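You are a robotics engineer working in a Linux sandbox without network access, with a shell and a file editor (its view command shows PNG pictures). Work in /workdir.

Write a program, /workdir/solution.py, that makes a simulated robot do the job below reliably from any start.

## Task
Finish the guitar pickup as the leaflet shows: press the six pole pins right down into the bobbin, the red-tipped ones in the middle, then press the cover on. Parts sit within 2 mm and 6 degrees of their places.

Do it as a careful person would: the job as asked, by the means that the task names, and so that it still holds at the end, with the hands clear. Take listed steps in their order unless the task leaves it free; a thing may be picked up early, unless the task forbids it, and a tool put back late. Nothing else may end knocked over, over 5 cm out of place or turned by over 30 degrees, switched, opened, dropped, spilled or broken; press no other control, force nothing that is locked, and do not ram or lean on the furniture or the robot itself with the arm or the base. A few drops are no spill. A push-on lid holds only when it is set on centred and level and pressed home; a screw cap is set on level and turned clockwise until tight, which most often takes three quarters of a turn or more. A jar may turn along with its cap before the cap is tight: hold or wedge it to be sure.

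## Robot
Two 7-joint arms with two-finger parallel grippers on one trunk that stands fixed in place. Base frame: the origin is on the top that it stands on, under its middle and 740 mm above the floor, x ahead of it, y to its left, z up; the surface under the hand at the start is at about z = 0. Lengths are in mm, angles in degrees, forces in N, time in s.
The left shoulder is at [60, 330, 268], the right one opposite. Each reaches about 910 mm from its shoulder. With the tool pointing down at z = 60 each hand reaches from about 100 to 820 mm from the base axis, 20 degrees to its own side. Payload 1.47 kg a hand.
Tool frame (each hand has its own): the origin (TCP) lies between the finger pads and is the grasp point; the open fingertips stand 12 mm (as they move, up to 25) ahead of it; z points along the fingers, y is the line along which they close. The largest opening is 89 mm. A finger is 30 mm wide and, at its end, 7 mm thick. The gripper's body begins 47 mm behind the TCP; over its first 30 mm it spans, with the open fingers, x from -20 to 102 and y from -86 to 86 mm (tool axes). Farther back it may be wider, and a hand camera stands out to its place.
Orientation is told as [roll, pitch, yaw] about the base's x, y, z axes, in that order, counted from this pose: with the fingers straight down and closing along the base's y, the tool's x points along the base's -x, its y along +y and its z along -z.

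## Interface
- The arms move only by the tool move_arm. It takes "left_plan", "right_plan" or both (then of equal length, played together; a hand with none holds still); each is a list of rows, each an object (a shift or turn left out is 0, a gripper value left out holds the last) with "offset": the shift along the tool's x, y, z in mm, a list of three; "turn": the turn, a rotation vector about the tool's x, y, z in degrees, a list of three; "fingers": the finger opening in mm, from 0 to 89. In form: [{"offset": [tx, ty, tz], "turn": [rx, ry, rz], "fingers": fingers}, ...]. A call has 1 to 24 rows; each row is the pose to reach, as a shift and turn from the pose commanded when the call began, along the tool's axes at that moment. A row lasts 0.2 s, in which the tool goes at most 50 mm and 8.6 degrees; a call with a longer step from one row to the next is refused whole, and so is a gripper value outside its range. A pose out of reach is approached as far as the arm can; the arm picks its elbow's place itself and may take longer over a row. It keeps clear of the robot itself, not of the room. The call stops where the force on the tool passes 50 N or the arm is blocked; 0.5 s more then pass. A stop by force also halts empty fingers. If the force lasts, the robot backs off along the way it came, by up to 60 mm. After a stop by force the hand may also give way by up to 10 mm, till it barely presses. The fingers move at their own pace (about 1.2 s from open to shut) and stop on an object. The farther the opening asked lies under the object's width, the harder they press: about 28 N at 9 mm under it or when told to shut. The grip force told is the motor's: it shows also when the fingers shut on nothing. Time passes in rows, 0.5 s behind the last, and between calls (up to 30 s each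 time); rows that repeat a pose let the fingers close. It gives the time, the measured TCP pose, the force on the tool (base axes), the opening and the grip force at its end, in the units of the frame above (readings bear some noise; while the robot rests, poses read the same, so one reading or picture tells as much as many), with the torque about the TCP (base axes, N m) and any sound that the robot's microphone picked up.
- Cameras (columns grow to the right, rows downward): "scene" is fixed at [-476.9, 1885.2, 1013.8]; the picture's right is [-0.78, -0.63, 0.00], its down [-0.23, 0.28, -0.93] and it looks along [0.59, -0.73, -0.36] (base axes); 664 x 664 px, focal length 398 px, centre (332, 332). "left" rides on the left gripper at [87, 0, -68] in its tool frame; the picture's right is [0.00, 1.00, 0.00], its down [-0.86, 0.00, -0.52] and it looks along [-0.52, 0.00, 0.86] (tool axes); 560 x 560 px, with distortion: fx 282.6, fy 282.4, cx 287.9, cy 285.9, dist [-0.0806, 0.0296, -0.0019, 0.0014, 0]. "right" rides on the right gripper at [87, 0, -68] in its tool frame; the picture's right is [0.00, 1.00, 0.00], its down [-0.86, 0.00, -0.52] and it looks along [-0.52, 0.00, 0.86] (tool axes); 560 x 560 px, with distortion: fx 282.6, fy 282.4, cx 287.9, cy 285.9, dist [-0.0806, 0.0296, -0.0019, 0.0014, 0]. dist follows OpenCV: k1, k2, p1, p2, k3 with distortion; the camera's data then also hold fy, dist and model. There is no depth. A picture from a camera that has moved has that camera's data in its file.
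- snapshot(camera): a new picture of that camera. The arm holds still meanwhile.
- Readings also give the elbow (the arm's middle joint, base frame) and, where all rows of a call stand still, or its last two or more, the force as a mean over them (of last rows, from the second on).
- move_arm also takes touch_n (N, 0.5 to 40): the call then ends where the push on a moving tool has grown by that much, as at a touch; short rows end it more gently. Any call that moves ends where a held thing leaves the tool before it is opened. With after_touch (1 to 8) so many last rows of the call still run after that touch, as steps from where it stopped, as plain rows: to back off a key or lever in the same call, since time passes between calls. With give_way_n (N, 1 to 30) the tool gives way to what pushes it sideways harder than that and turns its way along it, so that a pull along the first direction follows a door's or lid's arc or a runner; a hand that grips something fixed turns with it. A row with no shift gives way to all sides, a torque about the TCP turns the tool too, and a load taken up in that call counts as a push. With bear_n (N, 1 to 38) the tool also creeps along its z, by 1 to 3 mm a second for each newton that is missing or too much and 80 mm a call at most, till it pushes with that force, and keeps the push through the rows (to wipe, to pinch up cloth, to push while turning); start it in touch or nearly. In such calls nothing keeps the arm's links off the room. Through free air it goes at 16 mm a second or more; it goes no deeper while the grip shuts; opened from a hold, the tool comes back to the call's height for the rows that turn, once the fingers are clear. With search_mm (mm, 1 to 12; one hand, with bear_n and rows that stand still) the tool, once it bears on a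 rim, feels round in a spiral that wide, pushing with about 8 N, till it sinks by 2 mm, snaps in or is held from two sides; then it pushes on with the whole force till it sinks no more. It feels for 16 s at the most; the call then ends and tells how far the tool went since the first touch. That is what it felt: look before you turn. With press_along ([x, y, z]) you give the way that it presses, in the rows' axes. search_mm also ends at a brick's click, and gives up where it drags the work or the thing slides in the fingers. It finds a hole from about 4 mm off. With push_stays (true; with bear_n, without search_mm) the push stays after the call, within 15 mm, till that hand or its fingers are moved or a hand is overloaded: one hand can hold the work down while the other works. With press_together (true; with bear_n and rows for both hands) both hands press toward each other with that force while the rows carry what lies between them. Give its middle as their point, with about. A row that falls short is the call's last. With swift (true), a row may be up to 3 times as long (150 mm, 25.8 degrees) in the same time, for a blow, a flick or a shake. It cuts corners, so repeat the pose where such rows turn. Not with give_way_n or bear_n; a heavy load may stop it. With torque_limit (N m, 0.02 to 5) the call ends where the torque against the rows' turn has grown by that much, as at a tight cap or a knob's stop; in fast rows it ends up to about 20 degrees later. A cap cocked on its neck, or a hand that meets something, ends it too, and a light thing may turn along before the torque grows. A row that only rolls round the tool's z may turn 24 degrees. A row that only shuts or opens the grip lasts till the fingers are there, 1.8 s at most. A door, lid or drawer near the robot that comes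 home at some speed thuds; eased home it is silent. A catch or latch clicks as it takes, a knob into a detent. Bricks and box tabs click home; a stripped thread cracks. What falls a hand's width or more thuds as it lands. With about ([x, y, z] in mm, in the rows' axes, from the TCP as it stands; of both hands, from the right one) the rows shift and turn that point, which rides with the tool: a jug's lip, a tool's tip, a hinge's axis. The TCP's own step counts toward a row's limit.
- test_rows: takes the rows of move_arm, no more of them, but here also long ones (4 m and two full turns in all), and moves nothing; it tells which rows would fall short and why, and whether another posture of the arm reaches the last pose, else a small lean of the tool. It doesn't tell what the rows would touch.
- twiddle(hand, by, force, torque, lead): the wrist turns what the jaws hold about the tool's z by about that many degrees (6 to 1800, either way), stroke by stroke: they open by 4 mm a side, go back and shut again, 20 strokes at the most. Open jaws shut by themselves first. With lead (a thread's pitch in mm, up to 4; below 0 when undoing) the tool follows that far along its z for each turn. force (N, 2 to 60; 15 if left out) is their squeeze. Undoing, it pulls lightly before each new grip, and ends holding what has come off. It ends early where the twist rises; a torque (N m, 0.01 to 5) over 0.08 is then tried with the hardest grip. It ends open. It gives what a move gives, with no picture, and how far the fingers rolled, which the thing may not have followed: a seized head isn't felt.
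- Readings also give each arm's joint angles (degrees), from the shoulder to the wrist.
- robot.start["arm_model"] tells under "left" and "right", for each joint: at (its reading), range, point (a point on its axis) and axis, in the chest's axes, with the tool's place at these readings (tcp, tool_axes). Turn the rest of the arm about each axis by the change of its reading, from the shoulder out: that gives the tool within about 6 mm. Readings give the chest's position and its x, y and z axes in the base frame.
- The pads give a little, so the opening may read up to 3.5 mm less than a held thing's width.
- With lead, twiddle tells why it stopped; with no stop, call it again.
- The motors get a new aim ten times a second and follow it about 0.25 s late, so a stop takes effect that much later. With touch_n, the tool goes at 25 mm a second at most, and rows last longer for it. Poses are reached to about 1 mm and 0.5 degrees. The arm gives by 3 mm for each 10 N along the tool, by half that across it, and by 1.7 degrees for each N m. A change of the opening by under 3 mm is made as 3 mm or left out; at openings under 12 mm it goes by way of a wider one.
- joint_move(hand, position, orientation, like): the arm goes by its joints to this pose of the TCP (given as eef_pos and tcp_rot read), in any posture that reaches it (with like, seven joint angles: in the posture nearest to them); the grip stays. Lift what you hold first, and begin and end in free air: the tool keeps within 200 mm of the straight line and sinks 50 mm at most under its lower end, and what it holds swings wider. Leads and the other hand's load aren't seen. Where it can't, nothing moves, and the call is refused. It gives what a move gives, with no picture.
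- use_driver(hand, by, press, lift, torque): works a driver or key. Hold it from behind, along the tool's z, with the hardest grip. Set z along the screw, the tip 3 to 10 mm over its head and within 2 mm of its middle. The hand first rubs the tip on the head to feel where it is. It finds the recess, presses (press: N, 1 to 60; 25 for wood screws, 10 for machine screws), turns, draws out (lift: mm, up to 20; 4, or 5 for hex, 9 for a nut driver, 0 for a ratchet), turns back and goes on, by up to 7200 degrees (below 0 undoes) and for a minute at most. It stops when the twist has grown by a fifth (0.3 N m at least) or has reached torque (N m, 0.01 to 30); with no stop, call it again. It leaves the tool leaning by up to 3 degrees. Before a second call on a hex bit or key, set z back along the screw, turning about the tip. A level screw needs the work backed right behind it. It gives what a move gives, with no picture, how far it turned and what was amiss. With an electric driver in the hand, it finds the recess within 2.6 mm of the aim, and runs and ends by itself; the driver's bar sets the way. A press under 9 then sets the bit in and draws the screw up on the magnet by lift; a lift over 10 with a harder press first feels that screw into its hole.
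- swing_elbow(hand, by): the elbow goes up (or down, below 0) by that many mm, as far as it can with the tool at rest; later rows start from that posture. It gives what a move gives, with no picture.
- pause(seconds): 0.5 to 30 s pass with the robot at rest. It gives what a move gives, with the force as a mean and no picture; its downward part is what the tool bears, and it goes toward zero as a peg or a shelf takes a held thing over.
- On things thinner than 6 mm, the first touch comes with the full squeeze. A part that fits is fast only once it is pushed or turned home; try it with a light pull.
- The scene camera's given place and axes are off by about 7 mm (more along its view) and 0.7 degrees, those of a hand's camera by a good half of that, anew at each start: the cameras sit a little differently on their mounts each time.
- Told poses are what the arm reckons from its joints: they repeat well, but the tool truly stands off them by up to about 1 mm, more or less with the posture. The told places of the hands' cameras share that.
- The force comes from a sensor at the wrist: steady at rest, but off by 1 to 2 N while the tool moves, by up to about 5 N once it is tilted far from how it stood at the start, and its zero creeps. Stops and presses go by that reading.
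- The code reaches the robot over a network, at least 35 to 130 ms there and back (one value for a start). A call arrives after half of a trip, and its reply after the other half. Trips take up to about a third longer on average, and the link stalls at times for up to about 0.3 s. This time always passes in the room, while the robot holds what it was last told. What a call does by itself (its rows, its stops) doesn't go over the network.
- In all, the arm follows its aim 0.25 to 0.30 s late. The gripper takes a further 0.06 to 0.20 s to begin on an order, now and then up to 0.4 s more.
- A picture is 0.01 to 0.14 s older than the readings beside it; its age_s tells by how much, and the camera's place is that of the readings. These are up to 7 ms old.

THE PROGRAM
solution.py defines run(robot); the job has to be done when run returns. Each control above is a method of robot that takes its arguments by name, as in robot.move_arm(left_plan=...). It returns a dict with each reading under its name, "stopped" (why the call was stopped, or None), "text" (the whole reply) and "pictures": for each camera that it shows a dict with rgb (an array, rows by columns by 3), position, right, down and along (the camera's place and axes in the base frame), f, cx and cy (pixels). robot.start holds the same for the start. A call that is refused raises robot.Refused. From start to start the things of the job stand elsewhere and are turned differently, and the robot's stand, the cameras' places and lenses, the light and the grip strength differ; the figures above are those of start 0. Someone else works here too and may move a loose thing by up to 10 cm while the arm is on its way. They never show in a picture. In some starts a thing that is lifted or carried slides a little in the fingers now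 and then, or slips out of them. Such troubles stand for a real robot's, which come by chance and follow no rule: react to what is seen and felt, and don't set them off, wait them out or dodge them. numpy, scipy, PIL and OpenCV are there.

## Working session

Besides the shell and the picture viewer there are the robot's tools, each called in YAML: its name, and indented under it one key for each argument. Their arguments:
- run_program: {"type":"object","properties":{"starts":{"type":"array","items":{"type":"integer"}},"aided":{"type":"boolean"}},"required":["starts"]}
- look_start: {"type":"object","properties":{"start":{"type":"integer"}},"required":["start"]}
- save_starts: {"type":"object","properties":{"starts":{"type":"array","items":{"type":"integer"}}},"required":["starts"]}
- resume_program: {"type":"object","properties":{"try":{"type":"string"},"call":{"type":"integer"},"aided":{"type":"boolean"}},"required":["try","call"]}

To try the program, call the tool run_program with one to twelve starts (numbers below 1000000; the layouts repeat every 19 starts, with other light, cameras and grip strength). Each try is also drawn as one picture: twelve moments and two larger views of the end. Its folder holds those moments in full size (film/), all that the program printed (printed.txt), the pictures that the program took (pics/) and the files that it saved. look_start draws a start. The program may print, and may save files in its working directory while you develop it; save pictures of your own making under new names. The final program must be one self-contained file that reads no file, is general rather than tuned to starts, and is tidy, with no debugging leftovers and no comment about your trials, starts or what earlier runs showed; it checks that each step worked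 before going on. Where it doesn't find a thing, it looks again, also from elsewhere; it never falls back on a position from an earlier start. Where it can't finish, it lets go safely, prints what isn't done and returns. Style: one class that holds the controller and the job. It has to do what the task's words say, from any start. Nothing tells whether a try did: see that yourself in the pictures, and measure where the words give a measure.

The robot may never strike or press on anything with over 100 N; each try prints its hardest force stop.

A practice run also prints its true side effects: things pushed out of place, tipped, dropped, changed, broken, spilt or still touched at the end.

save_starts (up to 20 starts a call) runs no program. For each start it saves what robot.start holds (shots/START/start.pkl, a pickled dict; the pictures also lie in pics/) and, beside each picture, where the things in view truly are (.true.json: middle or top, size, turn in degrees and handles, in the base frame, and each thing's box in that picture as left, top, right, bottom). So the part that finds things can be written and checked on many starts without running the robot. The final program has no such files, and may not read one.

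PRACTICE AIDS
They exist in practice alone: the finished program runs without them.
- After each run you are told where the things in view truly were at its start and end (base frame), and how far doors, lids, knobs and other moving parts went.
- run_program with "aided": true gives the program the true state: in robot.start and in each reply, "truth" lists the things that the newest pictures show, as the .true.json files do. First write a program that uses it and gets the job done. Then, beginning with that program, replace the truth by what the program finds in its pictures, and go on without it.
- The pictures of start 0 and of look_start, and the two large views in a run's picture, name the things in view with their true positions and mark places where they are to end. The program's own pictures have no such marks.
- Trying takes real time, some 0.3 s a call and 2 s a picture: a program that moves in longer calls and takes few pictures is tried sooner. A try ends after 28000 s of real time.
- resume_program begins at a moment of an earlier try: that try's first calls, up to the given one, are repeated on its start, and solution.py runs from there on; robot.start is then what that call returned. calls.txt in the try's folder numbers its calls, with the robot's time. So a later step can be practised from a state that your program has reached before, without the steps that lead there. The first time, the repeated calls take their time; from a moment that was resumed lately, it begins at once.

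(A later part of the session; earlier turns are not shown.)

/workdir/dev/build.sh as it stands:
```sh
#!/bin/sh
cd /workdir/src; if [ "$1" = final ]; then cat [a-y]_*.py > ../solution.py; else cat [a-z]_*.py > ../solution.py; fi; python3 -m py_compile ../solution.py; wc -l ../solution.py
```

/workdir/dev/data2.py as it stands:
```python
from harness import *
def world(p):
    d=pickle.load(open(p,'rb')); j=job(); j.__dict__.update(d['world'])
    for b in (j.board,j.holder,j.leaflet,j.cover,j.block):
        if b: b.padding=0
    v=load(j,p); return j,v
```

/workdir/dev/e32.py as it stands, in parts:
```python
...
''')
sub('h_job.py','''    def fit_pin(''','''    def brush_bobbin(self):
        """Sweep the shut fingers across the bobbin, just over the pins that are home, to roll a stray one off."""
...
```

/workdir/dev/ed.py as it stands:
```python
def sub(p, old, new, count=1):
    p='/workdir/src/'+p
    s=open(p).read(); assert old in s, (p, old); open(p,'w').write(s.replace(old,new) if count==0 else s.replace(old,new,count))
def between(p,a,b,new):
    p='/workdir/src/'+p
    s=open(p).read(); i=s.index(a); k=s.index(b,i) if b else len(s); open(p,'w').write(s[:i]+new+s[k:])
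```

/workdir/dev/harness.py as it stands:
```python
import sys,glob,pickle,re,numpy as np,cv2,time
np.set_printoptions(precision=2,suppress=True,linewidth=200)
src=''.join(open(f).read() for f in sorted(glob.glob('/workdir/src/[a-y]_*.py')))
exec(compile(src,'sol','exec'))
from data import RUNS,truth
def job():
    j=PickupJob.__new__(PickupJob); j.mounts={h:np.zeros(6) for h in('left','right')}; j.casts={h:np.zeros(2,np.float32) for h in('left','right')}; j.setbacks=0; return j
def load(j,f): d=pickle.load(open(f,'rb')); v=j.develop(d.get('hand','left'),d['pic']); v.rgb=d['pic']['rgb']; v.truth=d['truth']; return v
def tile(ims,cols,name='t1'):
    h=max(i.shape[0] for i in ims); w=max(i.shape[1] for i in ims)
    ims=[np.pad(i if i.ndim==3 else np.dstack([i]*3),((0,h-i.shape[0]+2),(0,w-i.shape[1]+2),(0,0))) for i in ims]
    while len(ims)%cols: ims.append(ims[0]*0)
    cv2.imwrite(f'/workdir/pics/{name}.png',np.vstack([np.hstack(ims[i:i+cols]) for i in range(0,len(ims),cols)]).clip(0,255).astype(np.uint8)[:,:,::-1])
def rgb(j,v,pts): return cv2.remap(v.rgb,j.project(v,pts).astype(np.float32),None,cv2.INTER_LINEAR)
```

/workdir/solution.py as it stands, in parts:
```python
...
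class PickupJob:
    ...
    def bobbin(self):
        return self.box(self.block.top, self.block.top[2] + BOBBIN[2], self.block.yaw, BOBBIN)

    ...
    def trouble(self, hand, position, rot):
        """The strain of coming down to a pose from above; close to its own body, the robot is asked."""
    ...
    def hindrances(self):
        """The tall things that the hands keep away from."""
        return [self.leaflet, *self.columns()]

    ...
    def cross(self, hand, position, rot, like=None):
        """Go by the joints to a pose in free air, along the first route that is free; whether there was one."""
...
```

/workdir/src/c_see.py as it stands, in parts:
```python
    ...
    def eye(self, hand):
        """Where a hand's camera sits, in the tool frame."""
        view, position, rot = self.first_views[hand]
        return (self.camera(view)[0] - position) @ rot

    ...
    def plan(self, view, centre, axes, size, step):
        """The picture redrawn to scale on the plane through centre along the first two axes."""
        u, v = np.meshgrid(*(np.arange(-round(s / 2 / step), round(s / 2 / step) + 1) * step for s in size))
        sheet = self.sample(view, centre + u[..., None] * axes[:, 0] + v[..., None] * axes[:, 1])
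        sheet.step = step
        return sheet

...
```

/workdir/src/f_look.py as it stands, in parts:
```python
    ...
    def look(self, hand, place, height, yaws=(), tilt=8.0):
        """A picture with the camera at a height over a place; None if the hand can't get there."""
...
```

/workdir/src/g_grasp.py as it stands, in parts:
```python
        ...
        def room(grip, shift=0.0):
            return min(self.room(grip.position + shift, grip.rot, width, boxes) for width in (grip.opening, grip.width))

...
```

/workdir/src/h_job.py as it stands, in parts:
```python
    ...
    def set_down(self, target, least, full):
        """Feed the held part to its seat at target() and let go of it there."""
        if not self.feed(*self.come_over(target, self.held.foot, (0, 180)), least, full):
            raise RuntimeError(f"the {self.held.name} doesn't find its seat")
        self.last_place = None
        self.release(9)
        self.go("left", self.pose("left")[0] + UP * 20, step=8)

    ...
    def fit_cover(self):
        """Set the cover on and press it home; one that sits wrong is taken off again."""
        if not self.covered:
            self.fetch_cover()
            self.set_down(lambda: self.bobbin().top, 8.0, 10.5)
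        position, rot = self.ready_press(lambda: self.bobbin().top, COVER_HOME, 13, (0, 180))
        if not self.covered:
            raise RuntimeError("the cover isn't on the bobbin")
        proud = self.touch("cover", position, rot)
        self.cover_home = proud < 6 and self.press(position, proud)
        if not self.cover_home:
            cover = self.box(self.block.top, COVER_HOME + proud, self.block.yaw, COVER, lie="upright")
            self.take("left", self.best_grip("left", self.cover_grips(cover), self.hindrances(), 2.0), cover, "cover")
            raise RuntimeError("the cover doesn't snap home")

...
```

```bash
cd /workdir/dev; export OMP_NUM_THREADS=1 OPENBLAS_NUM_THREADS=1; awk '$1>=740 && $1<=900' ../runs/036_start132/trace.txt | grep -v "None$" | cut -c1-190 | grep -vE "swing|pic [0-9]+$" | head -30; cat > c40.py <<'E'
from data2 import *
j,v=world('/workdir/runs/036_start132/p037.pkl')
print(j.board,j.holder, [ (t['name'],t['centre'],t['yaw']) for t in v.truth])
tile([v.rgb, rgb(j,v,j.plan(v,np.array([272,-30,6.]),np.eye(3),(160,160),0.3).points)],2)
E
python3 c40.py
```

```text
 740.8 measure_block () -> <hand=left position=[ 261.1 -204.1  236. ]> <top=[ 256.9 -208.5   32. ] yaw=70.59 padding=0.00> [0.77, 0.67, 0.56, 0.75, 0.94, -0.78]
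 745.6     mv2 l [219.9, -232.9, 102.5] [0.0, 0.0, 70.6] F [0.8, 0.1, 1.1] op 0.0  
 747.6     mv7 touc=6 l [220.6, -233.3, 74.4] [0.0, -0.1, 70.6] F [0.5, 0.2, 1.1] op 0.0  
 751.7     mv17 touc=7 l [251.4, -244.6, 74.7] [0.0, -0.1, 70.6] F [0.6, 0.1, 1.1] op 0.0  
 752.6     mv2 l [248.6, -243.3, 74.6] [0.0, 0.0, 70.6] F [0.8, 0.1, 0.9] op 0.0  
 754.0     mv4 l [248.7, -242.7, 134.8] [0.0, 0.0, 70.6] F [0.4, -0.2, 0.9] op 0.0  
 756.3     mv2 l [243.9, -166.4, 101.9] [0.0, -0.1, 70.6] F [0.6, 0.1, 0.9] op 0.0  
 758.3     mv7 touc=6 l [244.4, -166.2, 73.1] [0.0, 0.0, 70.6] F [0.6, 0.1, 0.8] op 0.0  
 762.3     mv17 touc=7 l [274.8, -177.7, 72.6] [0.0, 0.0, 70.6] F [0.5, 0.1, 0.9] op 0.0  
 763.3     mv2 l [271.4, -176.6, 72.7] [0.0, 0.0, 70.6] F [0.6, 0.1, 0.7] op 0.0  
 764.9     mv5 l [271.5, -176.2, 134.3] [0.0, 0.0, 70.6] F [0.5, 0.3, 0.8] op 0.0  
 766.8     mv2 l [224.0, -223.8, 101.4] [0.0, -0.1, 70.6] F [0.5, 0.1, 1.1] op 0.0  
 768.8     mv7 touc=6 l [224.1, -223.3, 74.9] [0.0, -0.1, 70.6] F [0.5, 0.0, 0.8] op 0.0  
 773.0     mv18 touc=7 l [254.1, -234.2, 75.1] [0.0, 0.0, 70.6] F [0.4, 0.0, 0.9] op 0.0  
 774.0     mv2 l [251.5, -232.9, 74.8] [0.0, -0.1, 70.6] F [0.4, -0.1, 0.9] op 0.0  
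 775.4     mv4 l [251.5, -232.4, 134.8] [0.0, 0.0, 70.6] F [0.5, 0.0, 0.9] op 0.0  
 777.7     mv2 l [241.0, -176.6, 102.2] [0.0, -0.1, 70.6] F [0.3, -0.1, 0.9] op 0.0  
 779.7     mv7 touc=6 l [240.7, -176.2, 74.8] [0.0, -0.1, 70.6] F [0.2, 0.1, 1.1] op 0.0  
 783.8     mv17 touc=7 l [271.0, -187.0, 74.8] [0.0, 0.0, 70.6] F [0.3, 0.1, 0.6] op 0.0  
 784.8     mv2 l [267.6, -185.7, 74.5] [0.0, -0.1, 70.6] F [0.4, 0.0, 0.9] op 0.0  
 786.1     mv4 l [268.0, -185.8, 134.2] [0.0, 0.0, 70.6] F [0.5, 0.0, 0.8] op 0.0  
 788.2     mv2 l [227.3, -213.3, 102.1] [0.0, -0.1, 70.6] F [0.2, 0.0, 1.0] op 0.0  
 790.2     mv7 touc=6 l [227.5, -213.9, 76.3] [0.0, -0.1, 70.6] F [0.4, 0.1, 0.7] op 0.0  
 794.2     mv17 touc=7 l [257.8, -224.6, 77.3] [0.0, 0.0, 70.6] F [0.3, 0.2, 0.8] op 0.0  
 795.3     mv2 l [254.8, -223.2, 77.2] [0.0, -0.1, 70.6] F [0.3, 0.1, 0.8] op 0.0  
 796.7     mv4 l [255.3, -223.1, 134.9] [0.0, 0.0, 70.6] F [0.3, 0.1, 0.6] op 0.0  
 798.8     mv2 l [236.8, -186.3, 102.4] [0.0, -0.1, 70.6] F [0.4, 0.2, 1.0] op 0.0  
 800.8     mv7 touc=6 l [236.8, -186.3, 76.2] [0.0, 0.0, 70.6] F [0.2, -0.1, 1.0] op 0.0  
 805.0     mv18 touc=7 l [267.4, -196.9, 77.0] [0.0, -0.1, 70.6] F [0.5, -0.2, 1.0] op 0.0  
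 806.0     mv2 l [264.8, -196.1, 77.4] [0.0, 0.0, 70.6] F [0.6, 0.0, 0.6] op 0.0  
namespace(top=array([ 255.77, -204.51,   10.  ]), yaw=np.float64(90.13562275204107), axes=array([[-0., -1.,  0.],
       [ 1., -0.,  0.],
       [ 0.,  0.,  1.]]), size=array([380., 170.,  10.]), padding=0, scale=np.float64(0.9869098941514303)) namespace(top=array([245.19, -75.97,  18.  ]), yaw=np.float64(90.07906150480513), axes=array([[-0., -1.,  0.],
       [ 1., -0.,  0.],
       [ 0.,  0.,  1.]]), size=array([70., 64.,  8.]), padding=0, scale=np.float64(1.030094239536786)) [('clamped pickup bobbin', [256.0, -210.0, 29.0], -110.0), ('plain pole pin', [262.0, -195.0, 41.0], -110.0), ('red-tipped pole pin', [255.0, -215.0, 42.0], -127.0), ('red-tipped pole pin', [258.0, -205.0, 42.0], -124.0), ('plain pole pin', [272.0, -11.0, 3.0], 69.0), ('plain pole pin', [248.0, -235.0, 41.0], -153.0), ('cream pickup cover', [250.0, -407.0, 14.0], -147.0), ('pickup board', [253.0, -207.0, 9.0], -91.0), ('pickup leaflet', [520.0, -311.0, 133.0], -96.0)]
```

View /workdir/pics/t1.png

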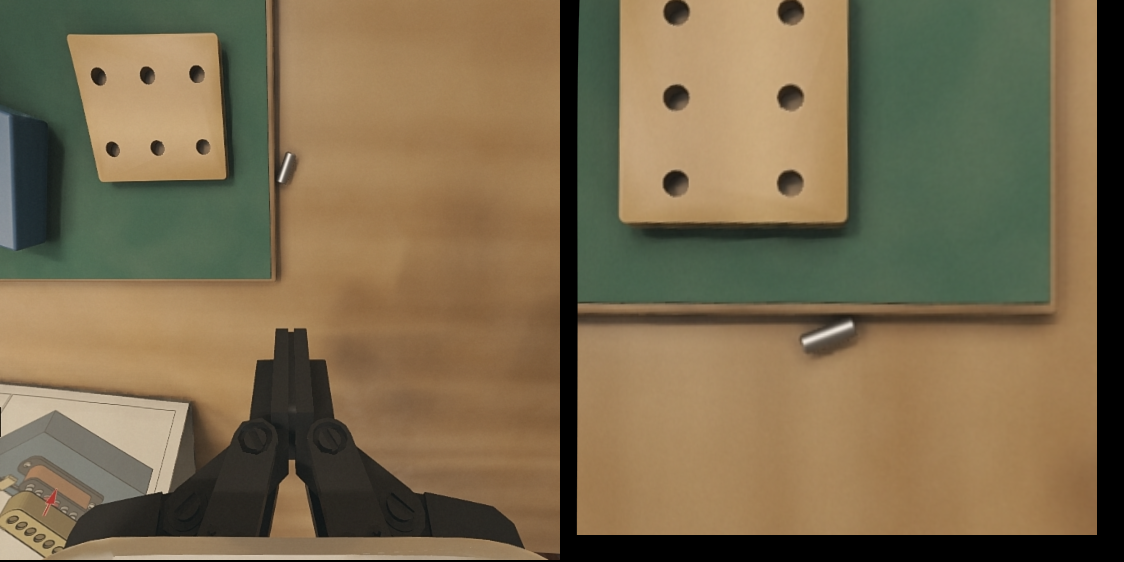

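```bash
cd /workdir/runs; for r in 036_start130 036_start136 036_start137; do echo == $r; n=$(grep -n "take RAISED the fingers didn't" $r/trace.txt | head -1 | cut -d: -f1); sed -n "$((n-14)),$((n))p" $r/trace.txt | cut -c1-200 | grep -v swing; sed -n "$n,\$p" $r/trace.txt | grep -E "pic [0-9]+ .|locate_pin" | head -3 | cut -c1-160; done
```

```text
== 036_start130
 501.1 bluntness (<hand=left position=[342.4 301.6  35.9]>, [343.7 331.2   3. ], [-0.2 -1.  -0. ]) -> -0.59
 501.1 tell_ends (<top=[345.2 339.6   6. ] yaw=80.10 padding=0.00 kind=plain standing=False pointed=False>) -> <top=[345.2 339.6   6. ] yaw=80.10 padding=0.00 kind=plain standing=False pointed=True>
 501.1 best_grip (left, , 5.00) -> <position=[348.7 359.7  24.3] opening=14 cost=0 width=6.00 room=154.86 rating=-3.00 aside=[ 0.1  0.4 -0. ]>
 503.4     mv7 l [359.9, 410.3, 139.0] [0.3, -35.2, 80.0] F [0.5, 0.1, -0.8] op 88.8  
 508.9     mv1 fing=14.0 l [348.8, 359.7, 133.0] [0.3, 67.9, 80.3] F [-0.4, 0.4, 0.4] op 13.9  
 509.9     mv2 l [348.6, 359.1, 101.0] [-0.4, 68.2, 79.6] F [-0.5, 0.2, 0.5] op 13.9  
 513.5     mv15 touc=6 l [348.5, 360.2, 35.2] [0.2, 67.8, 80.7] F [-0.6, 0.0, 0.5] op 13.9  
 516.6     mv13 touc=2.0 l [348.9, 360.1, 23.3] [0.2, 67.8, 80.7] F [-0.3, 0.3, 1.5] op 13.9 row 13: TOUCH 
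 516.6 feel (left, [348.7 359.7  21.3]) -> 1.99
 517.8     mv1 fing=0.0 l [348.8, 360.1, 23.2] [0.2, 67.8, 80.7] F [-0.5, -0.3, 0.8] op 0.0  
 518.6     mv1 l [348.9, 360.1, 23.2] [0.2, 67.8, 80.7] F [-0.4, 0.1, 0.4] op 0.0  
 519.8     mv1 fing=14.0 l [348.8, 360.1, 23.3] [0.2, 67.8, 80.6] F [-0.5, 0.1, 0.9] op 13.9  
 519.8 take RAISED the fingers didn't get the plain pin
 533.7 pic 40 plain[209, 294, 3] y173 t90;
 589.5 locate_pin (plain) -> (<top=[210.2 292.7   6. ] yaw=82.62 padding=0.00 kind=plain standing=False pointed=False>, right)
 637.1 pic 52 plain[344, 291, 3] y170 t90;
== 036_start136
 404.2 locate_pin (plain) -> (<top=[311.9  44.2  16. ] yaw=49.69 padding=0.00 kind=plain standing=False pointed=False>, left)
 404.2 tell_ends (<top=[311.9  44.2  16. ] yaw=49.69 padding=0.00 kind=plain standing=False pointed=False>) -> <top=[311.9  44.2  16. ] yaw=49.69 padding=0.00 kind=plain standing=False pointed=False>
 404.2 best_grip (left, , 5.00) -> None
 404.2 best_grip (left, , 1.00) -> <position=[308.   39.6  35.6] opening=13.00 cost=0.24 width=6.00 skew=0 room=2.90 rating=-2.66 aside=[-0.6 -0.8 -0. ]>
 406.1     mv3 l [385.2, 44.6, 136.9] [0.1, 8.0, 0.0] F [0.0, -0.2, -0.6] op 0.0  
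 413.1     mv1 fing=13.0 l [307.6, 39.6, 134.3] [-0.1, 0.0, -130.1] F [0.3, 0.1, -0.3] op 12.9  
 414.1     mv2 l [307.8, 39.4, 102.7] [0.0, 0.0, -130.6] F [0.3, 0.1, 0.0] op 12.9  
 417.4     mv13 touc=6 l [308.3, 39.7, 46.4] [-0.1, 0.0, -130.1] F [0.2, 0.0, -0.4] op 12.9  
 420.4     mv13 touc=2.0 l [308.7, 39.6, 35.4] [-0.1, 0.0, -130.1] F [0.1, 0.1, 0.1] op 12.9 row 12: TOUCH 
 420.4 feel (left, [308.   39.6  32.6]) -> 2.80
 421.8     mv1 fing=0.0 l [308.7, 39.7, 35.4] [-0.1, 0.0, -130.1] F [0.3, 0.1, -0.2] op 0.0  
 422.6     mv1 l [308.7, 39.7, 35.4] [-0.1, 0.0, -130.1] F [0.1, -0.1, -0.2] op 0.0  
 423.9     mv1 fing=13.0 l [308.7, 39.7, 35.4] [-0.1, 0.0, -130.1] F [0.3, 0.0, 0.1] op 12.9  
 423.9 take RAISED the fingers didn't get the plain pin
 431.2 pic 32 plain[315, 88, 13] y137 t90;
 473.4 locate_pin (plain) -> (<top=[335.8  51.3  16. ] yaw=85.14 padding=0.00 kind=plain standing=False pointed=False>, right)
 519.0 pic 43 plain[344, 289, 3] y170 t90;
== 036_start137
 226.7 locate_pin (plain) -> (<top=[299.2 101.5  16. ] yaw=84.78 padding=0.00 kind=plain standing=False pointed=False>, left)
 226.7 tell_ends (<top=[299.2 101.5  16. ] yaw=84.78 padding=0.00 kind=plain standing=False pointed=False>) -> <top=[299.2 101.5  16. ] yaw=84.78 padding=0.00 kind=plain standing=False pointed=False>
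 226.7 best_grip (left, , 5.00) -> None
 226.7 best_grip (left, , 1.00) -> <position=[300.5 116.5  35.6] opening=13.00 cost=0.60 width=6.00 skew=0 room=3.02 rating=-2.26 aside=[ 0.1  1.  -0. ]>
 229.2     mv3 l [373.1, 108.1, 136.5] [-0.1, 8.0, 0.1] F [-0.1, 0.0, -0.1] op 0.0  
 233.2     mv1 fing=13.0 l [300.0, 116.6, 134.3] [0.0, 0.1, 84.5] F [0.1, -0.1, -0.1] op 12.9  
 234.2     mv2 l [300.6, 116.8, 102.3] [0.0, 0.1, 85.1] F [-0.2, -0.1, 0.0] op 12.9  
 237.5     mv13 touc=6 l [300.6, 116.8, 46.8] [0.1, -0.3, 84.7] F [-0.1, 0.1, 0.1] op 12.9  
 240.7     mv13 touc=2.0 l [300.4, 116.9, 35.2] [0.1, -0.3, 84.7] F [-0.5, 0.4, 0.8] op 12.9 row 12: TOUCH 
 240.7 feel (left, [300.5 116.5  32.6]) -> 2.60
 241.7     mv1 fing=0.0 l [300.3, 115.7, 35.2] [0.1, -0.3, 84.7] F [-0.2, 0.1, 0.2] op 0.0  
 242.6     mv1 l [300.3, 115.8, 35.2] [0.1, -0.3, 84.7] F [-0.2, 0.1, 0.1] op 0.0  
 243.8     mv1 fing=13.0 l [300.4, 115.8, 35.2] [0.1, -0.3, 84.7] F [-0.2, 0.1, 0.3] op 12.9  
 243.8 take RAISED the fingers didn't get the plain pin
 248.1 pic 33 plain[376, 55, 3] y12 t90;
 365.7 locate_pin (plain) -> (<top=[303.2 189.7   6. ] yaw=22.26 padding=0.00 kind=plain standing=False pointed=False>, left)
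 416.1 pic 41 plain[343, 341, 3] y170 t90;
```

```bash
cd /workdir/runs; r=036_start132; n=$(grep -n "doesn't find its seat" $r/trace.txt | head -1 | cut -d: -f1); sed -n "$((n-42)),$((n+60))p" $r/trace.txt | cut -c1-200 | grep -v swing | grep -v "pic [0-9]*$"
```

```text
1278.1     mv5 touc=6 l [257.2, -210.0, 82.9] [0.0, 0.4, 70.2] F [0.1, 0.5, 0.5] op 19.6  
1281.7     mv23 touc=3.0 l [257.2, -210.4, 68.0] [0.0, 0.3, 70.2] F [0.1, 0.7, 2.0] op 19.6 row 15: TOUCH 
1281.7 feel (left, [ 257.  -210.3   57.4], 3.00) -> 10.60
1284.7     mv12 bear=7 give=1 l [257.2, -210.7, 67.8] [-0.1, 0.0, 70.2] F [-0.4, 2.2, 8.5] op 19.6  
1287.7     mv12 bear=10 give=1 l [257.2, -210.6, 67.8] [-0.1, 0.1, 70.2] F [-0.3, 1.0, 10.6] op 19.6  
1289.1     mv4 bear=1 give=1 l [256.9, -209.8, 68.2] [-0.2, 0.2, 70.1] F [1.1, -3.1, 0.3] op 19.6  
1290.5     mv4 l [256.9, -209.2, 77.6] [-0.1, 0.0, 70.2] F [0.3, -0.1, 0.3] op 19.6  
1291.5     mv2 l [257.1, -209.3, 77.7] [-0.1, 0.0, 70.7] F [0.6, -0.1, 0.5] op 19.6  
1293.4     mv18 touc=3.0 l [257.1, -209.2, 71.7] [0.0, 0.0, 70.7] F [-0.4, -1.0, 0.1] op 19.6 row 7: TOUCH 
1293.4 feel (left, [ 257.4 -209.    57.4], 3.00) -> 14.30
1296.4     mv12 bear=7 give=1 l [257.4, -209.5, 68.0] [0.1, 0.2, 70.5] F [-1.0, 1.3, 7.1] op 19.6  
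1299.4     mv12 bear=10 give=1 l [257.3, -209.6, 68.0] [0.0, 0.3, 70.6] F [0.4, 0.4, 9.0] op 19.6  
1300.8     mv4 bear=1 give=1 l [257.2, -209.2, 68.1] [0.2, 0.1, 70.6] F [1.4, -0.8, 2.6] op 19.6  
1302.4     mv4 l [256.6, -208.3, 76.5] [0.4, 0.0, 70.5] F [0.3, 0.0, 0.0] op 19.6  
1303.3     mv2 l [256.9, -209.7, 77.3] [0.2, -0.5, 70.7] F [-0.6, 5.9, 1.7] op 19.6  
1304.7     mv18 touc=3.0 l [256.8, -209.9, 76.9] [0.1, -0.6, 70.6] F [0.3, 3.1, 1.2] op 19.6 row 4: TOUCH 
1304.7 feel (left, [ 256.5 -211.7   57.4], 3.00) -> 19.50
1307.7     mv12 bear=7 give=1 l [257.0, -209.2, 67.8] [-0.1, 0.4, 70.6] F [-0.3, 2.0, 6.7] op 19.6  
1310.7     mv12 bear=10 give=1 l [256.9, -209.1, 67.8] [-0.2, 0.5, 70.6] F [0.0, 0.8, 8.8] op 19.6  
1312.1     mv4 bear=1 give=1 l [256.4, -208.3, 68.1] [-0.1, 0.4, 70.6] F [0.9, -2.0, 1.9] op 19.6  
1313.5     mv4 l [256.3, -207.6, 76.8] [-0.1, 0.4, 70.6] F [1.7, -3.4, -1.7] op 19.6  
1314.5     mv2 l [257.2, -208.4, 77.5] [0.3, 0.1, 70.6] F [-2.1, 2.2, 0.2] op 19.6  
1315.6     mv18 touc=3.0 l [256.8, -209.0, 76.9] [0.5, 0.0, 70.6] F [-2.2, 2.9, 1.5] op 19.6 row 3: TOUCH 
1315.6 feel (left, [ 258.3 -210.1   57.4], 3.00) -> 19.50
1318.6     mv12 bear=7 give=1 l [256.6, -208.7, 67.9] [-0.2, 0.2, 70.6] F [-1.6, 1.9, 7.1] op 19.6  
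1321.6     mv12 bear=10 give=1 l [256.6, -208.3, 67.9] [-0.4, 0.4, 70.6] F [-0.2, -0.7, 8.3] op 19.6  
1323.0     mv4 bear=1 give=1 l [256.3, -207.7, 68.0] [-0.3, 0.1, 70.6] F [0.7, -0.6, 2.3] op 19.6  
1324.4     mv4 l [255.8, -207.2, 75.8] [-0.4, 0.1, 70.6] F [2.1, -1.7, -0.7] op 19.6  
1325.4     mv2 l [255.7, -208.2, 77.8] [0.2, -0.2, 70.6] F [0.8, 3.0, -0.1] op 19.6  
1326.5     mv19 touc=3.0 l [255.9, -208.3, 77.4] [0.2, -0.3, 70.6] F [0.7, 1.1, 0.3] op 19.6 row 3: TOUCH 
1326.5 feel (left, [ 256.  -209.3   57.4], 3.00) -> 20.00
1329.5     mv12 bear=7 give=1 l [255.7, -207.7, 67.9] [-0.2, 0.2, 70.6] F [0.5, 0.5, 5.5] op 19.6  
1332.5     mv12 bear=10 give=1 l [256.0, -208.0, 67.9] [-0.3, 0.3, 70.6] F [-0.4, 0.6, 9.6] op 19.6  
1334.0     mv4 bear=1 give=1 l [255.9, -207.3, 68.0] [-0.1, 0.1, 70.6] F [1.3, -1.8, 1.6] op 19.6  
1335.3     mv4 l [255.4, -206.6, 75.8] [-0.1, 0.0, 70.6] F [1.3, -2.5, -0.7] op 19.6  
1336.3     mv2 l [256.1, -208.0, 76.9] [0.5, -0.5, 70.6] F [-2.3, 4.8, 0.6] op 19.6  
1337.6     mv18 touc=3.0 l [256.0, -208.1, 76.6] [0.5, -0.5, 70.6] F [0.1, 0.7, 0.5] op 19.6 row 3: TOUCH 
1337.6 feel (left, [ 257.9 -211.4   57.4], 3.00) -> 19.20
1340.6     mv12 bear=7 give=1 l [256.1, -207.7, 68.1] [0.2, -0.1, 70.6] F [0.5, 0.7, 5.8] op 19.6  
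1343.6     mv12 bear=10 give=1 l [256.1, -207.6, 67.9] [-0.1, 0.1, 70.6] F [0.1, 1.0, 9.6] op 19.6  
1345.0     mv4 bear=1 give=1 l [255.8, -206.8, 68.3] [0.2, -0.2, 70.6] F [0.5, -1.9, 1.3] op 19.6  
1345.0 feed ([ 257.  -209.7   74.9], R, 8.00, 10.50) -> False
1345.0 fit_cover RAISED the cover doesn't find its seat
1346.6     mv5 l [255.1, -205.4, 133.1] [0.4, -0.5, 70.6] F [0.3, 0.4, 0.8] op 19.6  
1351.1     mv4 l [344.3, 339.6, 55.8] [0.3, -0.1, 80.3] F [0.1, 0.6, 0.6] op 19.6  
1356.0     mv24 touc=2.0 l [345.5, 339.4, 32.6] [0.3, -0.1, 80.3] F [-0.1, 0.5, 1.1] op 19.6 row 22: TOUCH 
1356.0 feel (left, [344.9 339.6  22.3]) -> 10.30
1357.6     mv5 bear=3 give=1 l [345.7, 339.4, 32.5] [0.2, 0.1, 80.2] F [-0.6, 0.9, 3.4] op 19.6  
1359.9     mv1 fing=28.6 l [344.8, 340.0, 32.5] [0.2, 0.1, 80.2] F [-0.2, 0.6, 0.7] op 28.3  
1361.3     mv4 l [344.3, 340.1, 52.8] [0.2, 0.1, 80.2] F [0.0, 0.7, 0.5] op 28.3  
1363.1     mv6 l [344.2, 339.3, 134.0] [0.2, 0.1, 80.2] F [0.0, 0.6, 0.6] op 28.3  
1363.1 lay_down (0.00) -> None
1366.0 pic 96 clamp[255, -206, 29] y-110 t0; plain[250, -221, 41] y-111 t0; plain[260, -192, 41] y-110 t0; red-t[253, -211, 42] y-127 t0; red-t[257, -201, 42] y-123 t0; plain[264, -182, 41] y110 t0; p
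1369.0 find_leaflet (<hand=left position=[ 199.9 -202.3  383.5]>) -> <top=[ 511.7 -306.1  137.1] padding=0.00>
1369.0 survey () -> None
1374.0 measure_block () -> <hand=left position=[ 258.4 -200.8  234.9]> <top=[ 255.3 -204.6   32. ] yaw=71.07 padding=0.00> [0.73, 0.67, 0.58, 0.76, 0.92, 0.93]
1381.1 locate_cover () -> (<top=[345.1 339.6  14. ] yaw=80.67 padding=0.00 lie=upright>, left)
1381.1 best_grip (left, , 0.50) -> <position=[345.1 339.6  28.4] opening=36.00 cost=0.00 width=20.00 room=141.01 rating=-2.94 aside=[0.2 1.  0. ]>
1382.6     mv2 l [422.0, 341.3, 136.6] [0.1, 8.1, 0.0] F [0.0, 0.4, 0.6] op 28.3  
1386.1     mv1 fing=36.0 l [345.1, 340.0, 134.3] [-0.1, 0.0, -99.4] F [0.0, 0.6, 0.8] op 35.3  
1387.1     mv2 l [344.5, 339.6, 102.3] [-0.1, 0.0, -99.4] F [0.0, 0.7, 0.6] op 35.3  
1390.5     mv14 touc=6 l [345.7, 339.3, 39.0] [-0.1, 0.0, -99.4] F [0.0, 0.6, 1.0] op 35.3  
1393.1     mv10 touc=2.0 l [345.2, 339.8, 28.9] [-0.1, 0.0, -99.4] F [0.0, 0.7, 0.7] op 35.3  
1393.1 feel (left, [345.1 339.6  28.4]) -> None
1394.3     mv1 fing=10.0 l [345.1, 339.8, 28.8] [-0.1, 0.0, -99.4] F [0.0, 0.6, 0.6] op 19.9  
1395.1     mv1 l [345.1, 339.8, 28.8] [-0.1, 0.0, -99.4] F [0.0, 0.5, 0.7] op 19.6  
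1395.1 take (left, <position=[345.1 339.6  28.4] opening=36.00 cost=0.00 width=20.00 room=141.01 rating=-2.94 aside=[0.2 1.  0. ]>, <top=[345.1 339.6  14. ] yaw=80.67 padding=0.00 lie=upright>, cover)
1397.3     mv7 l [344.0, 340.4, 134.1] [0.2, 0.1, -99.4] F [0.2, 0.6, 0.6] op 19.6  
1400.7 pic 100 cream[277, -134, 133] y71 t8;
1400.7 measure_block () -> <hand=left position=[ 254.5 -202.   235.5]> <top=[ 255.8 -205.2   32. ] yaw=71.02 padding=0.00> [0.73, 0.7, 0.6, 0.74, 0.9, 0.92]
1403.6     mv2 l [255.3, -206.0, 103.2] [0.0, 0.0, 71.3] F [0.1, 0.6, 0.7] op 19.6  
1405.2     mv5 touc=6 l [255.9, -205.5, 83.5] [0.1, -0.1, 70.8] F [-0.2, 0.5, 0.7] op 19.6  
1409.5     mv23 touc=3.0 l [255.8, -206.8, 65.7] [0.0, -0.1, 70.8] F [-0.3, 0.7, 1.4] op 19.6 row 19: TOUCH 
1409.5 feel (left, [ 255.6 -206.1   58.3], 3.00) -> 7.40
1412.5     mv12 bear=7 give=1 l [255.7, -207.1, 65.5] [-0.1, 0.1, 70.8] F [-1.0, 1.9, 8.5] op 19.6  
1415.5     mv12 bear=10 give=1 l [255.7, -207.0, 65.5] [-0.2, 0.2, 70.8] F [-0.7, 0.5, 10.5] op 19.6  
1416.9     mv4 bear=1 give=1 l [255.5, -206.3, 65.6] [-0.1, 0.1, 70.8] F [0.6, -1.9, 1.6] op 19.6  
1416.9 feed ([ 255.7 -205.4   75.8], R, 8.00, 10.50) -> True
1417.9     mv1 fing=28.6 l [255.1, -205.0, 64.5] [-0.1, 0.1, 70.8] F [-0.1, 0.4, 0.4] op 28.3  
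1419.3     mv4 l [255.2, -205.0, 85.5] [-0.1, 0.1, 70.8] F [-0.1, 0.5, 0.2] op 28.3  
1420.7     mv4 l [254.9, -205.4, 134.1] [-0.1, 0.1, 70.7] F [-0.3, 0.5, 0.5] op 28.3  
1421.9     mv1 fing=13.0 l [254.9, -205.3, 134.0] [-0.1, 0.1, 70.8] F [-0.4, 0.5, 0.4] op 13.2  
1423.4 pic 101 cream[255, -206, 43] y71 t0;
1423.4 measure_block () -> <hand=left position=[ 255.7 -203.   234.8]> <top=[ 255.2 -205.    32. ] yaw=70.99 padding=0.00> [0.01, -0.03, -0.2, -0.21, -0.18, -0.26]
1427.6     mv2 l [254.1, -205.7, 102.2] [0.3, -0.1, 70.7] F [0.1, 0.6, 0.5] op 13.2  
1429.0     mv4 touc=6 l [255.6, -204.8, 90.8] [-0.2, 0.0, 71.1] F [0.0, 0.6, 0.6] op 13.2  
1432.8     mv19 touc=2.0 l [255.4, -205.2, 74.7] [-0.2, 0.0, 71.2] F [-0.2, 0.7, 1.0] op 13.2 row 16: TOUCH 
1432.8 feel (left, [ 255.2 -205.    69.8]) -> 4.90
1432.8 touch (cover, [ 255.2 -205.    72.8], R) -> 1.90
1436.5     mv16 bear=22 give=1 l [255.5, -205.4, 73.1] [-0.4, 0.3, 71.1] F [-0.2, -0.3, 21.4] op 13.2  ['heard: snap']
```

```bash
cd /workdir/runs; python3 - <<'E'
import glob,re
for f in sorted(glob.glob('0[23]*/trace.txt')):
    L=open(f).read().split('\n')
    for i,l in enumerate(L):
        m=re.search(r'feed \(\[(.*?)\], R, 8.00, 10.50\) -> (\w+)',l)
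        if not m: continue
        z=float(m[1].split()[2]); ds=[]
        k=i-1
        while 'measure_block' not in L[k]:
            mm=re.search(r'(bear=1 |touc=3.0).*? l \[.*?, .*?, (.*?)\]',L[k])
            if mm: ds.insert(0,('b' if 'bear' in mm[1] else 't')+'%.1f'%(z-float(mm[2])))
            k-=1
        pr=next((re.search(r'-> (.*)',x)[1] for x in L[i:i+30] if 'touch (cover' in x),None)
        print(f[:-10],m[2],' '.join(ds[:12]),'proud',pr)
E
r=036_start132; n=$(grep -n "doesn't find its seat" $r/trace.txt | head -1 | cut -d: -f1); sed -n "$((n-60)),$((n-42))p" $r/trace.txt | cut -c1-220 | grep -v swing
```

```text
024_start57 True t0.5 b11.0 proud None
024_start59 True t0.8 b11.5 proud None
026_start80 True t-1.2 b10.3 proud None
026_start84 True t11.2 proud None
026_start87 True t-2.7 b8.4 proud None
026_start92 True t-0.8 b10.5 proud None
026_start94 True t0.7 b11.2 proud None
027_start100 True t0.9 b11.2 proud None
027_start102 True t-0.1 b10.0 proud None
027_start109 True t0.3 b11.1 proud None
027_start110 True t0.2 b11.4 proud None
027_start112 True t0.6 b10.7 proud None
027_start98 True t0.8 b11.4 proud None
027_start99 False t-6.5 b6.2 proud None
027_start99 True t-1.5 b9.2 proud None
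028_start114 True t-0.3 b11.1 proud 1.90
028_start115 True t11.4 proud 1.80
028_start116 True t11.4 proud 1.70
028_start120 True t1.0 b11.2 proud 2.10
028_start99 True t1.1 b11.9 proud 2.10
035_start105 True t0.8 b11.1 proud 1.70
035_start123 True t0.0 b0.0 t0.1 b1.3 t0.7 b11.2 proud 2.10
035_start126 True t3.0 b10.3 proud 2.30
036_start128 True t0.5 b11.5 proud 2.10
036_start129 True t-2.2 b8.6 proud 2.20
036_start130 True t11.8 proud 1.40
036_start131 True t0.8 b11.8 proud 1.80
036_start132 False t6.9 b6.7 t3.2 b6.8 t-2.0 b6.8 t-2.0 b6.9 t-2.5 b6.9 t-1.7 b6.6 proud None
036_start132 True t10.1 b10.2 proud 1.90
036_start134 True t1.4 b11.7 proud 1.90
036_start135 True t10.4 b10.6 proud 2.90
036_start136 True t1.5 b11.7 proud 2.40
036_start137 True t0.4 b3.8 t11.7 proud 2.10
036_start138 True t10.6 proud 1.10
036_start139 True t1.4 b10.9 proud 2.60
1251.2 locate_cover () -> (<top=[343.2 291.6  14. ] yaw=169.04 padding=0.00 lie=upright>, left)
1251.2 best_grip (left, , 0.50) -> <position=[343.2 291.6  28.4] opening=36.00 cost=0.00 width=20.00 room=174.34 rating=-3.00 aside=[ 1.  -0.2  0. ]>
1252.9     mv2 l [422.4, 291.0, 136.6] [0.0, 8.1, 0.2] F [0.1, -0.1, 0.7] op 0.0  
1258.1     mv1 fing=36.0 l [342.4, 291.7, 134.6] [-0.1, 0.0, 169.1] F [0.1, 0.1, 0.8] op 36.1  
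1259.9     mv2 l [344.1, 291.8, 102.0] [-0.1, 0.0, 169.1] F [0.1, 0.2, 0.5] op 36.1  
1263.3     mv14 touc=6 l [343.3, 291.2, 39.7] [-0.1, 0.0, 169.1] F [0.3, 0.3, 0.7] op 36.1  
1266.1     mv11 touc=2.0 l [343.8, 291.1, 27.9] [-0.1, 0.0, 169.1] F [0.1, 0.3, 0.6] op 36.1  
1266.1 feel (left, [343.2 291.6  28.4]) -> None
1267.5     mv1 fing=10.0 l [343.6, 291.1, 27.9] [0.1, -0.1, 169.0] F [0.0, 0.4, 0.7] op 19.6  
1268.3     mv1 l [343.6, 291.1, 27.9] [0.1, -0.1, 169.0] F [0.0, 0.3, 0.6] op 19.6  
1268.3 take (left, <position=[343.2 291.6  28.4] opening=36.00 cost=0.00 width=20.00 room=174.34 rating=-3.00 aside=[ 1.  -0.2  0. ]>, <top=[343.2 291.6  14. ] yaw=169.04 padding=0.00 lie=upright>, cover) -> None
1270.5     mv7 l [342.7, 291.1, 134.9] [0.2, -0.1, 169.0] F [0.0, 0.4, 0.8] op 19.6  
1273.1 pic 95 cream[280, -139, 132] y-110 t8;
1273.1 measure_block () -> <hand=left position=[ 256.8 -206.4  235.8]> <top=[ 257.2 -209.3   32. ] yaw=70.58 padding=0.00> [0.72, 0.66, 0.55, 0.72, 0.9, 0.93]
1276.5     mv2 l [256.9, -209.9, 101.5] [-0.1, -0.1, 70.7] F [0.2, 0.3, 0.5] op 19.6  
1278.1     mv5 touc=6 l [257.2, -210.0, 82.9] [0.0, 0.4, 70.2] F [0.1, 0.5, 0.5] op 19.6  
```

```bash
cd /workdir/dev; python3 - <<'E'
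from ed import *
sub('h_job.py',"self.set_down(lambda: self.bobbin().top, 8.0, 10.5)","self.set_down(lambda: self.bobbin().top, 5.5, 10.5)")
E
sh build.sh final; cd ..; awk 'length>120{print FILENAME":"FNR": "$0}' src/[a-y]_*.py; python3 -m pyflakes solution.py; python3 - <<'E'
import re
s=open('/workdir/solution.py').read()
for n in re.findall(r'def (\w+)',s)+re.findall(r'^([A-Z_]+)\b',s,re.M)+list(set(re.findall(r'self\.(\w+)',s))):
    if len(re.findall(r'\b'+n+r'\b',s))<2: print('unused',n)
E
```

```text
1343 ../solution.py
src/c_see.py:86:             model = np.c_[normals[:, :2], np.radians(np.cross(spots, normals)[:, 2]), (spots * normals).sum(1) / 50][good]
src/f_look.py:96:         views = [self.look(hand, self.block.top, height, [yaw, yaw + 30, yaw - 30], tilt) for yaw, height, tilt in shots]
src/g_grasp.py:92:             if self.room(position, rot, 30, [*self.hindrances(), self.board]) > 10 and self.trouble(hand, position, rot) < 6:
unused __init__
python3.13: No module named pyflakes
```

```bash
cd /workdir/dev; python3 - <<'E'
from ed import *
sub('c_see.py',"""            model = np.c_[normals[:, :2], np.radians(np.cross(spots, normals)[:, 2]), (spots * normals).sum(1) / 50][good]
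""","""            by_turn, by_scale = np.radians(np.cross(spots, normals)[:, 2]), (spots * normals).sum(1) / 50
            model = np.c_[normals[:, :2], by_turn, by_scale][good]
""")
sub('f_look.py',"""        views = [self.look(hand, self.block.top, height, [yaw, yaw + 30, yaw - 30], tilt) for yaw, height, tilt in shots]
""","""        views = [self.look(hand, self.block.top, height, [yaw, yaw + 30, yaw - 30], tilt)
                 for yaw, height, tilt in shots]
""")
sub('g_grasp.py',"""            if self.room(position, rot, 30, [*self.hindrances(), self.board]) > 10 and self.trouble(hand, position, rot) < 6:
""","""            room = self.room(position, rot, 30, [*self.hindrances(), self.board])
            if room > 10 and self.trouble(hand, position, rot) < 6:
""")
s=open('/workdir/src/g_grasp.py').read()
if not s.endswith('\n\n'): open('/workdir/src/g_grasp.py','w').write(s+'\n')
E
sh build.sh final; cd ..; grep -nE "^\s*# -----" -B2 solution.py | grep -vE "^--" | head -50; tail -5 solution.py; grep -nE "dbg|truth|pickle|open\(" solution.py; cp solution.py dev/final_v2.py
```

```text
1347 ../solution.py
65-        self.setbacks, self.chance = 0, np.random.default_rng(0)
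66-
67:    # ------------------------------------------------------------------ geometry
100-        return np.linalg.norm(np.maximum(beyond, 0), axis=-1) + np.minimum(beyond.max(-1), 0) - box.padding
101-
102:    # ------------------------------------------------------------------ pictures
210-        return score * sheet.seen.all(), np.array(holes)
211-
212:    # ------------------------------------------------------------------ finding things
467-        return max((box.top[2] for box in self.stands() if self.outside(box, place, flat=True) < 1), default=0.0)
468-
469:    # ------------------------------------------------------------------ the arms' reach and room
571-        return [box for box in boxes if box and box.top[2] > floor + 1]
572-
573:    # ------------------------------------------------------------------ moving
703-        return None
704-
705:    # ------------------------------------------------------------------ looking
899-        raise RuntimeError(f"no {kind} pin is to be had")
900-
901:    # ------------------------------------------------------------------ taking and laying down
1036-        return False
1037-
1038:    # ------------------------------------------------------------------ the pins
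1188-            raise RuntimeError(f"the {kind} pin doesn't snap home")
1189-
1190:    # ------------------------------------------------------------------ the cover
1293-            raise RuntimeError("the cover doesn't snap home")
1294-
1295:    # ------------------------------------------------------------------ the job
            print(f"Not done: {len(self.to_do)} pins and the cover are not pressed home.")


def run(robot):
    PickupJob(robot).run()
```

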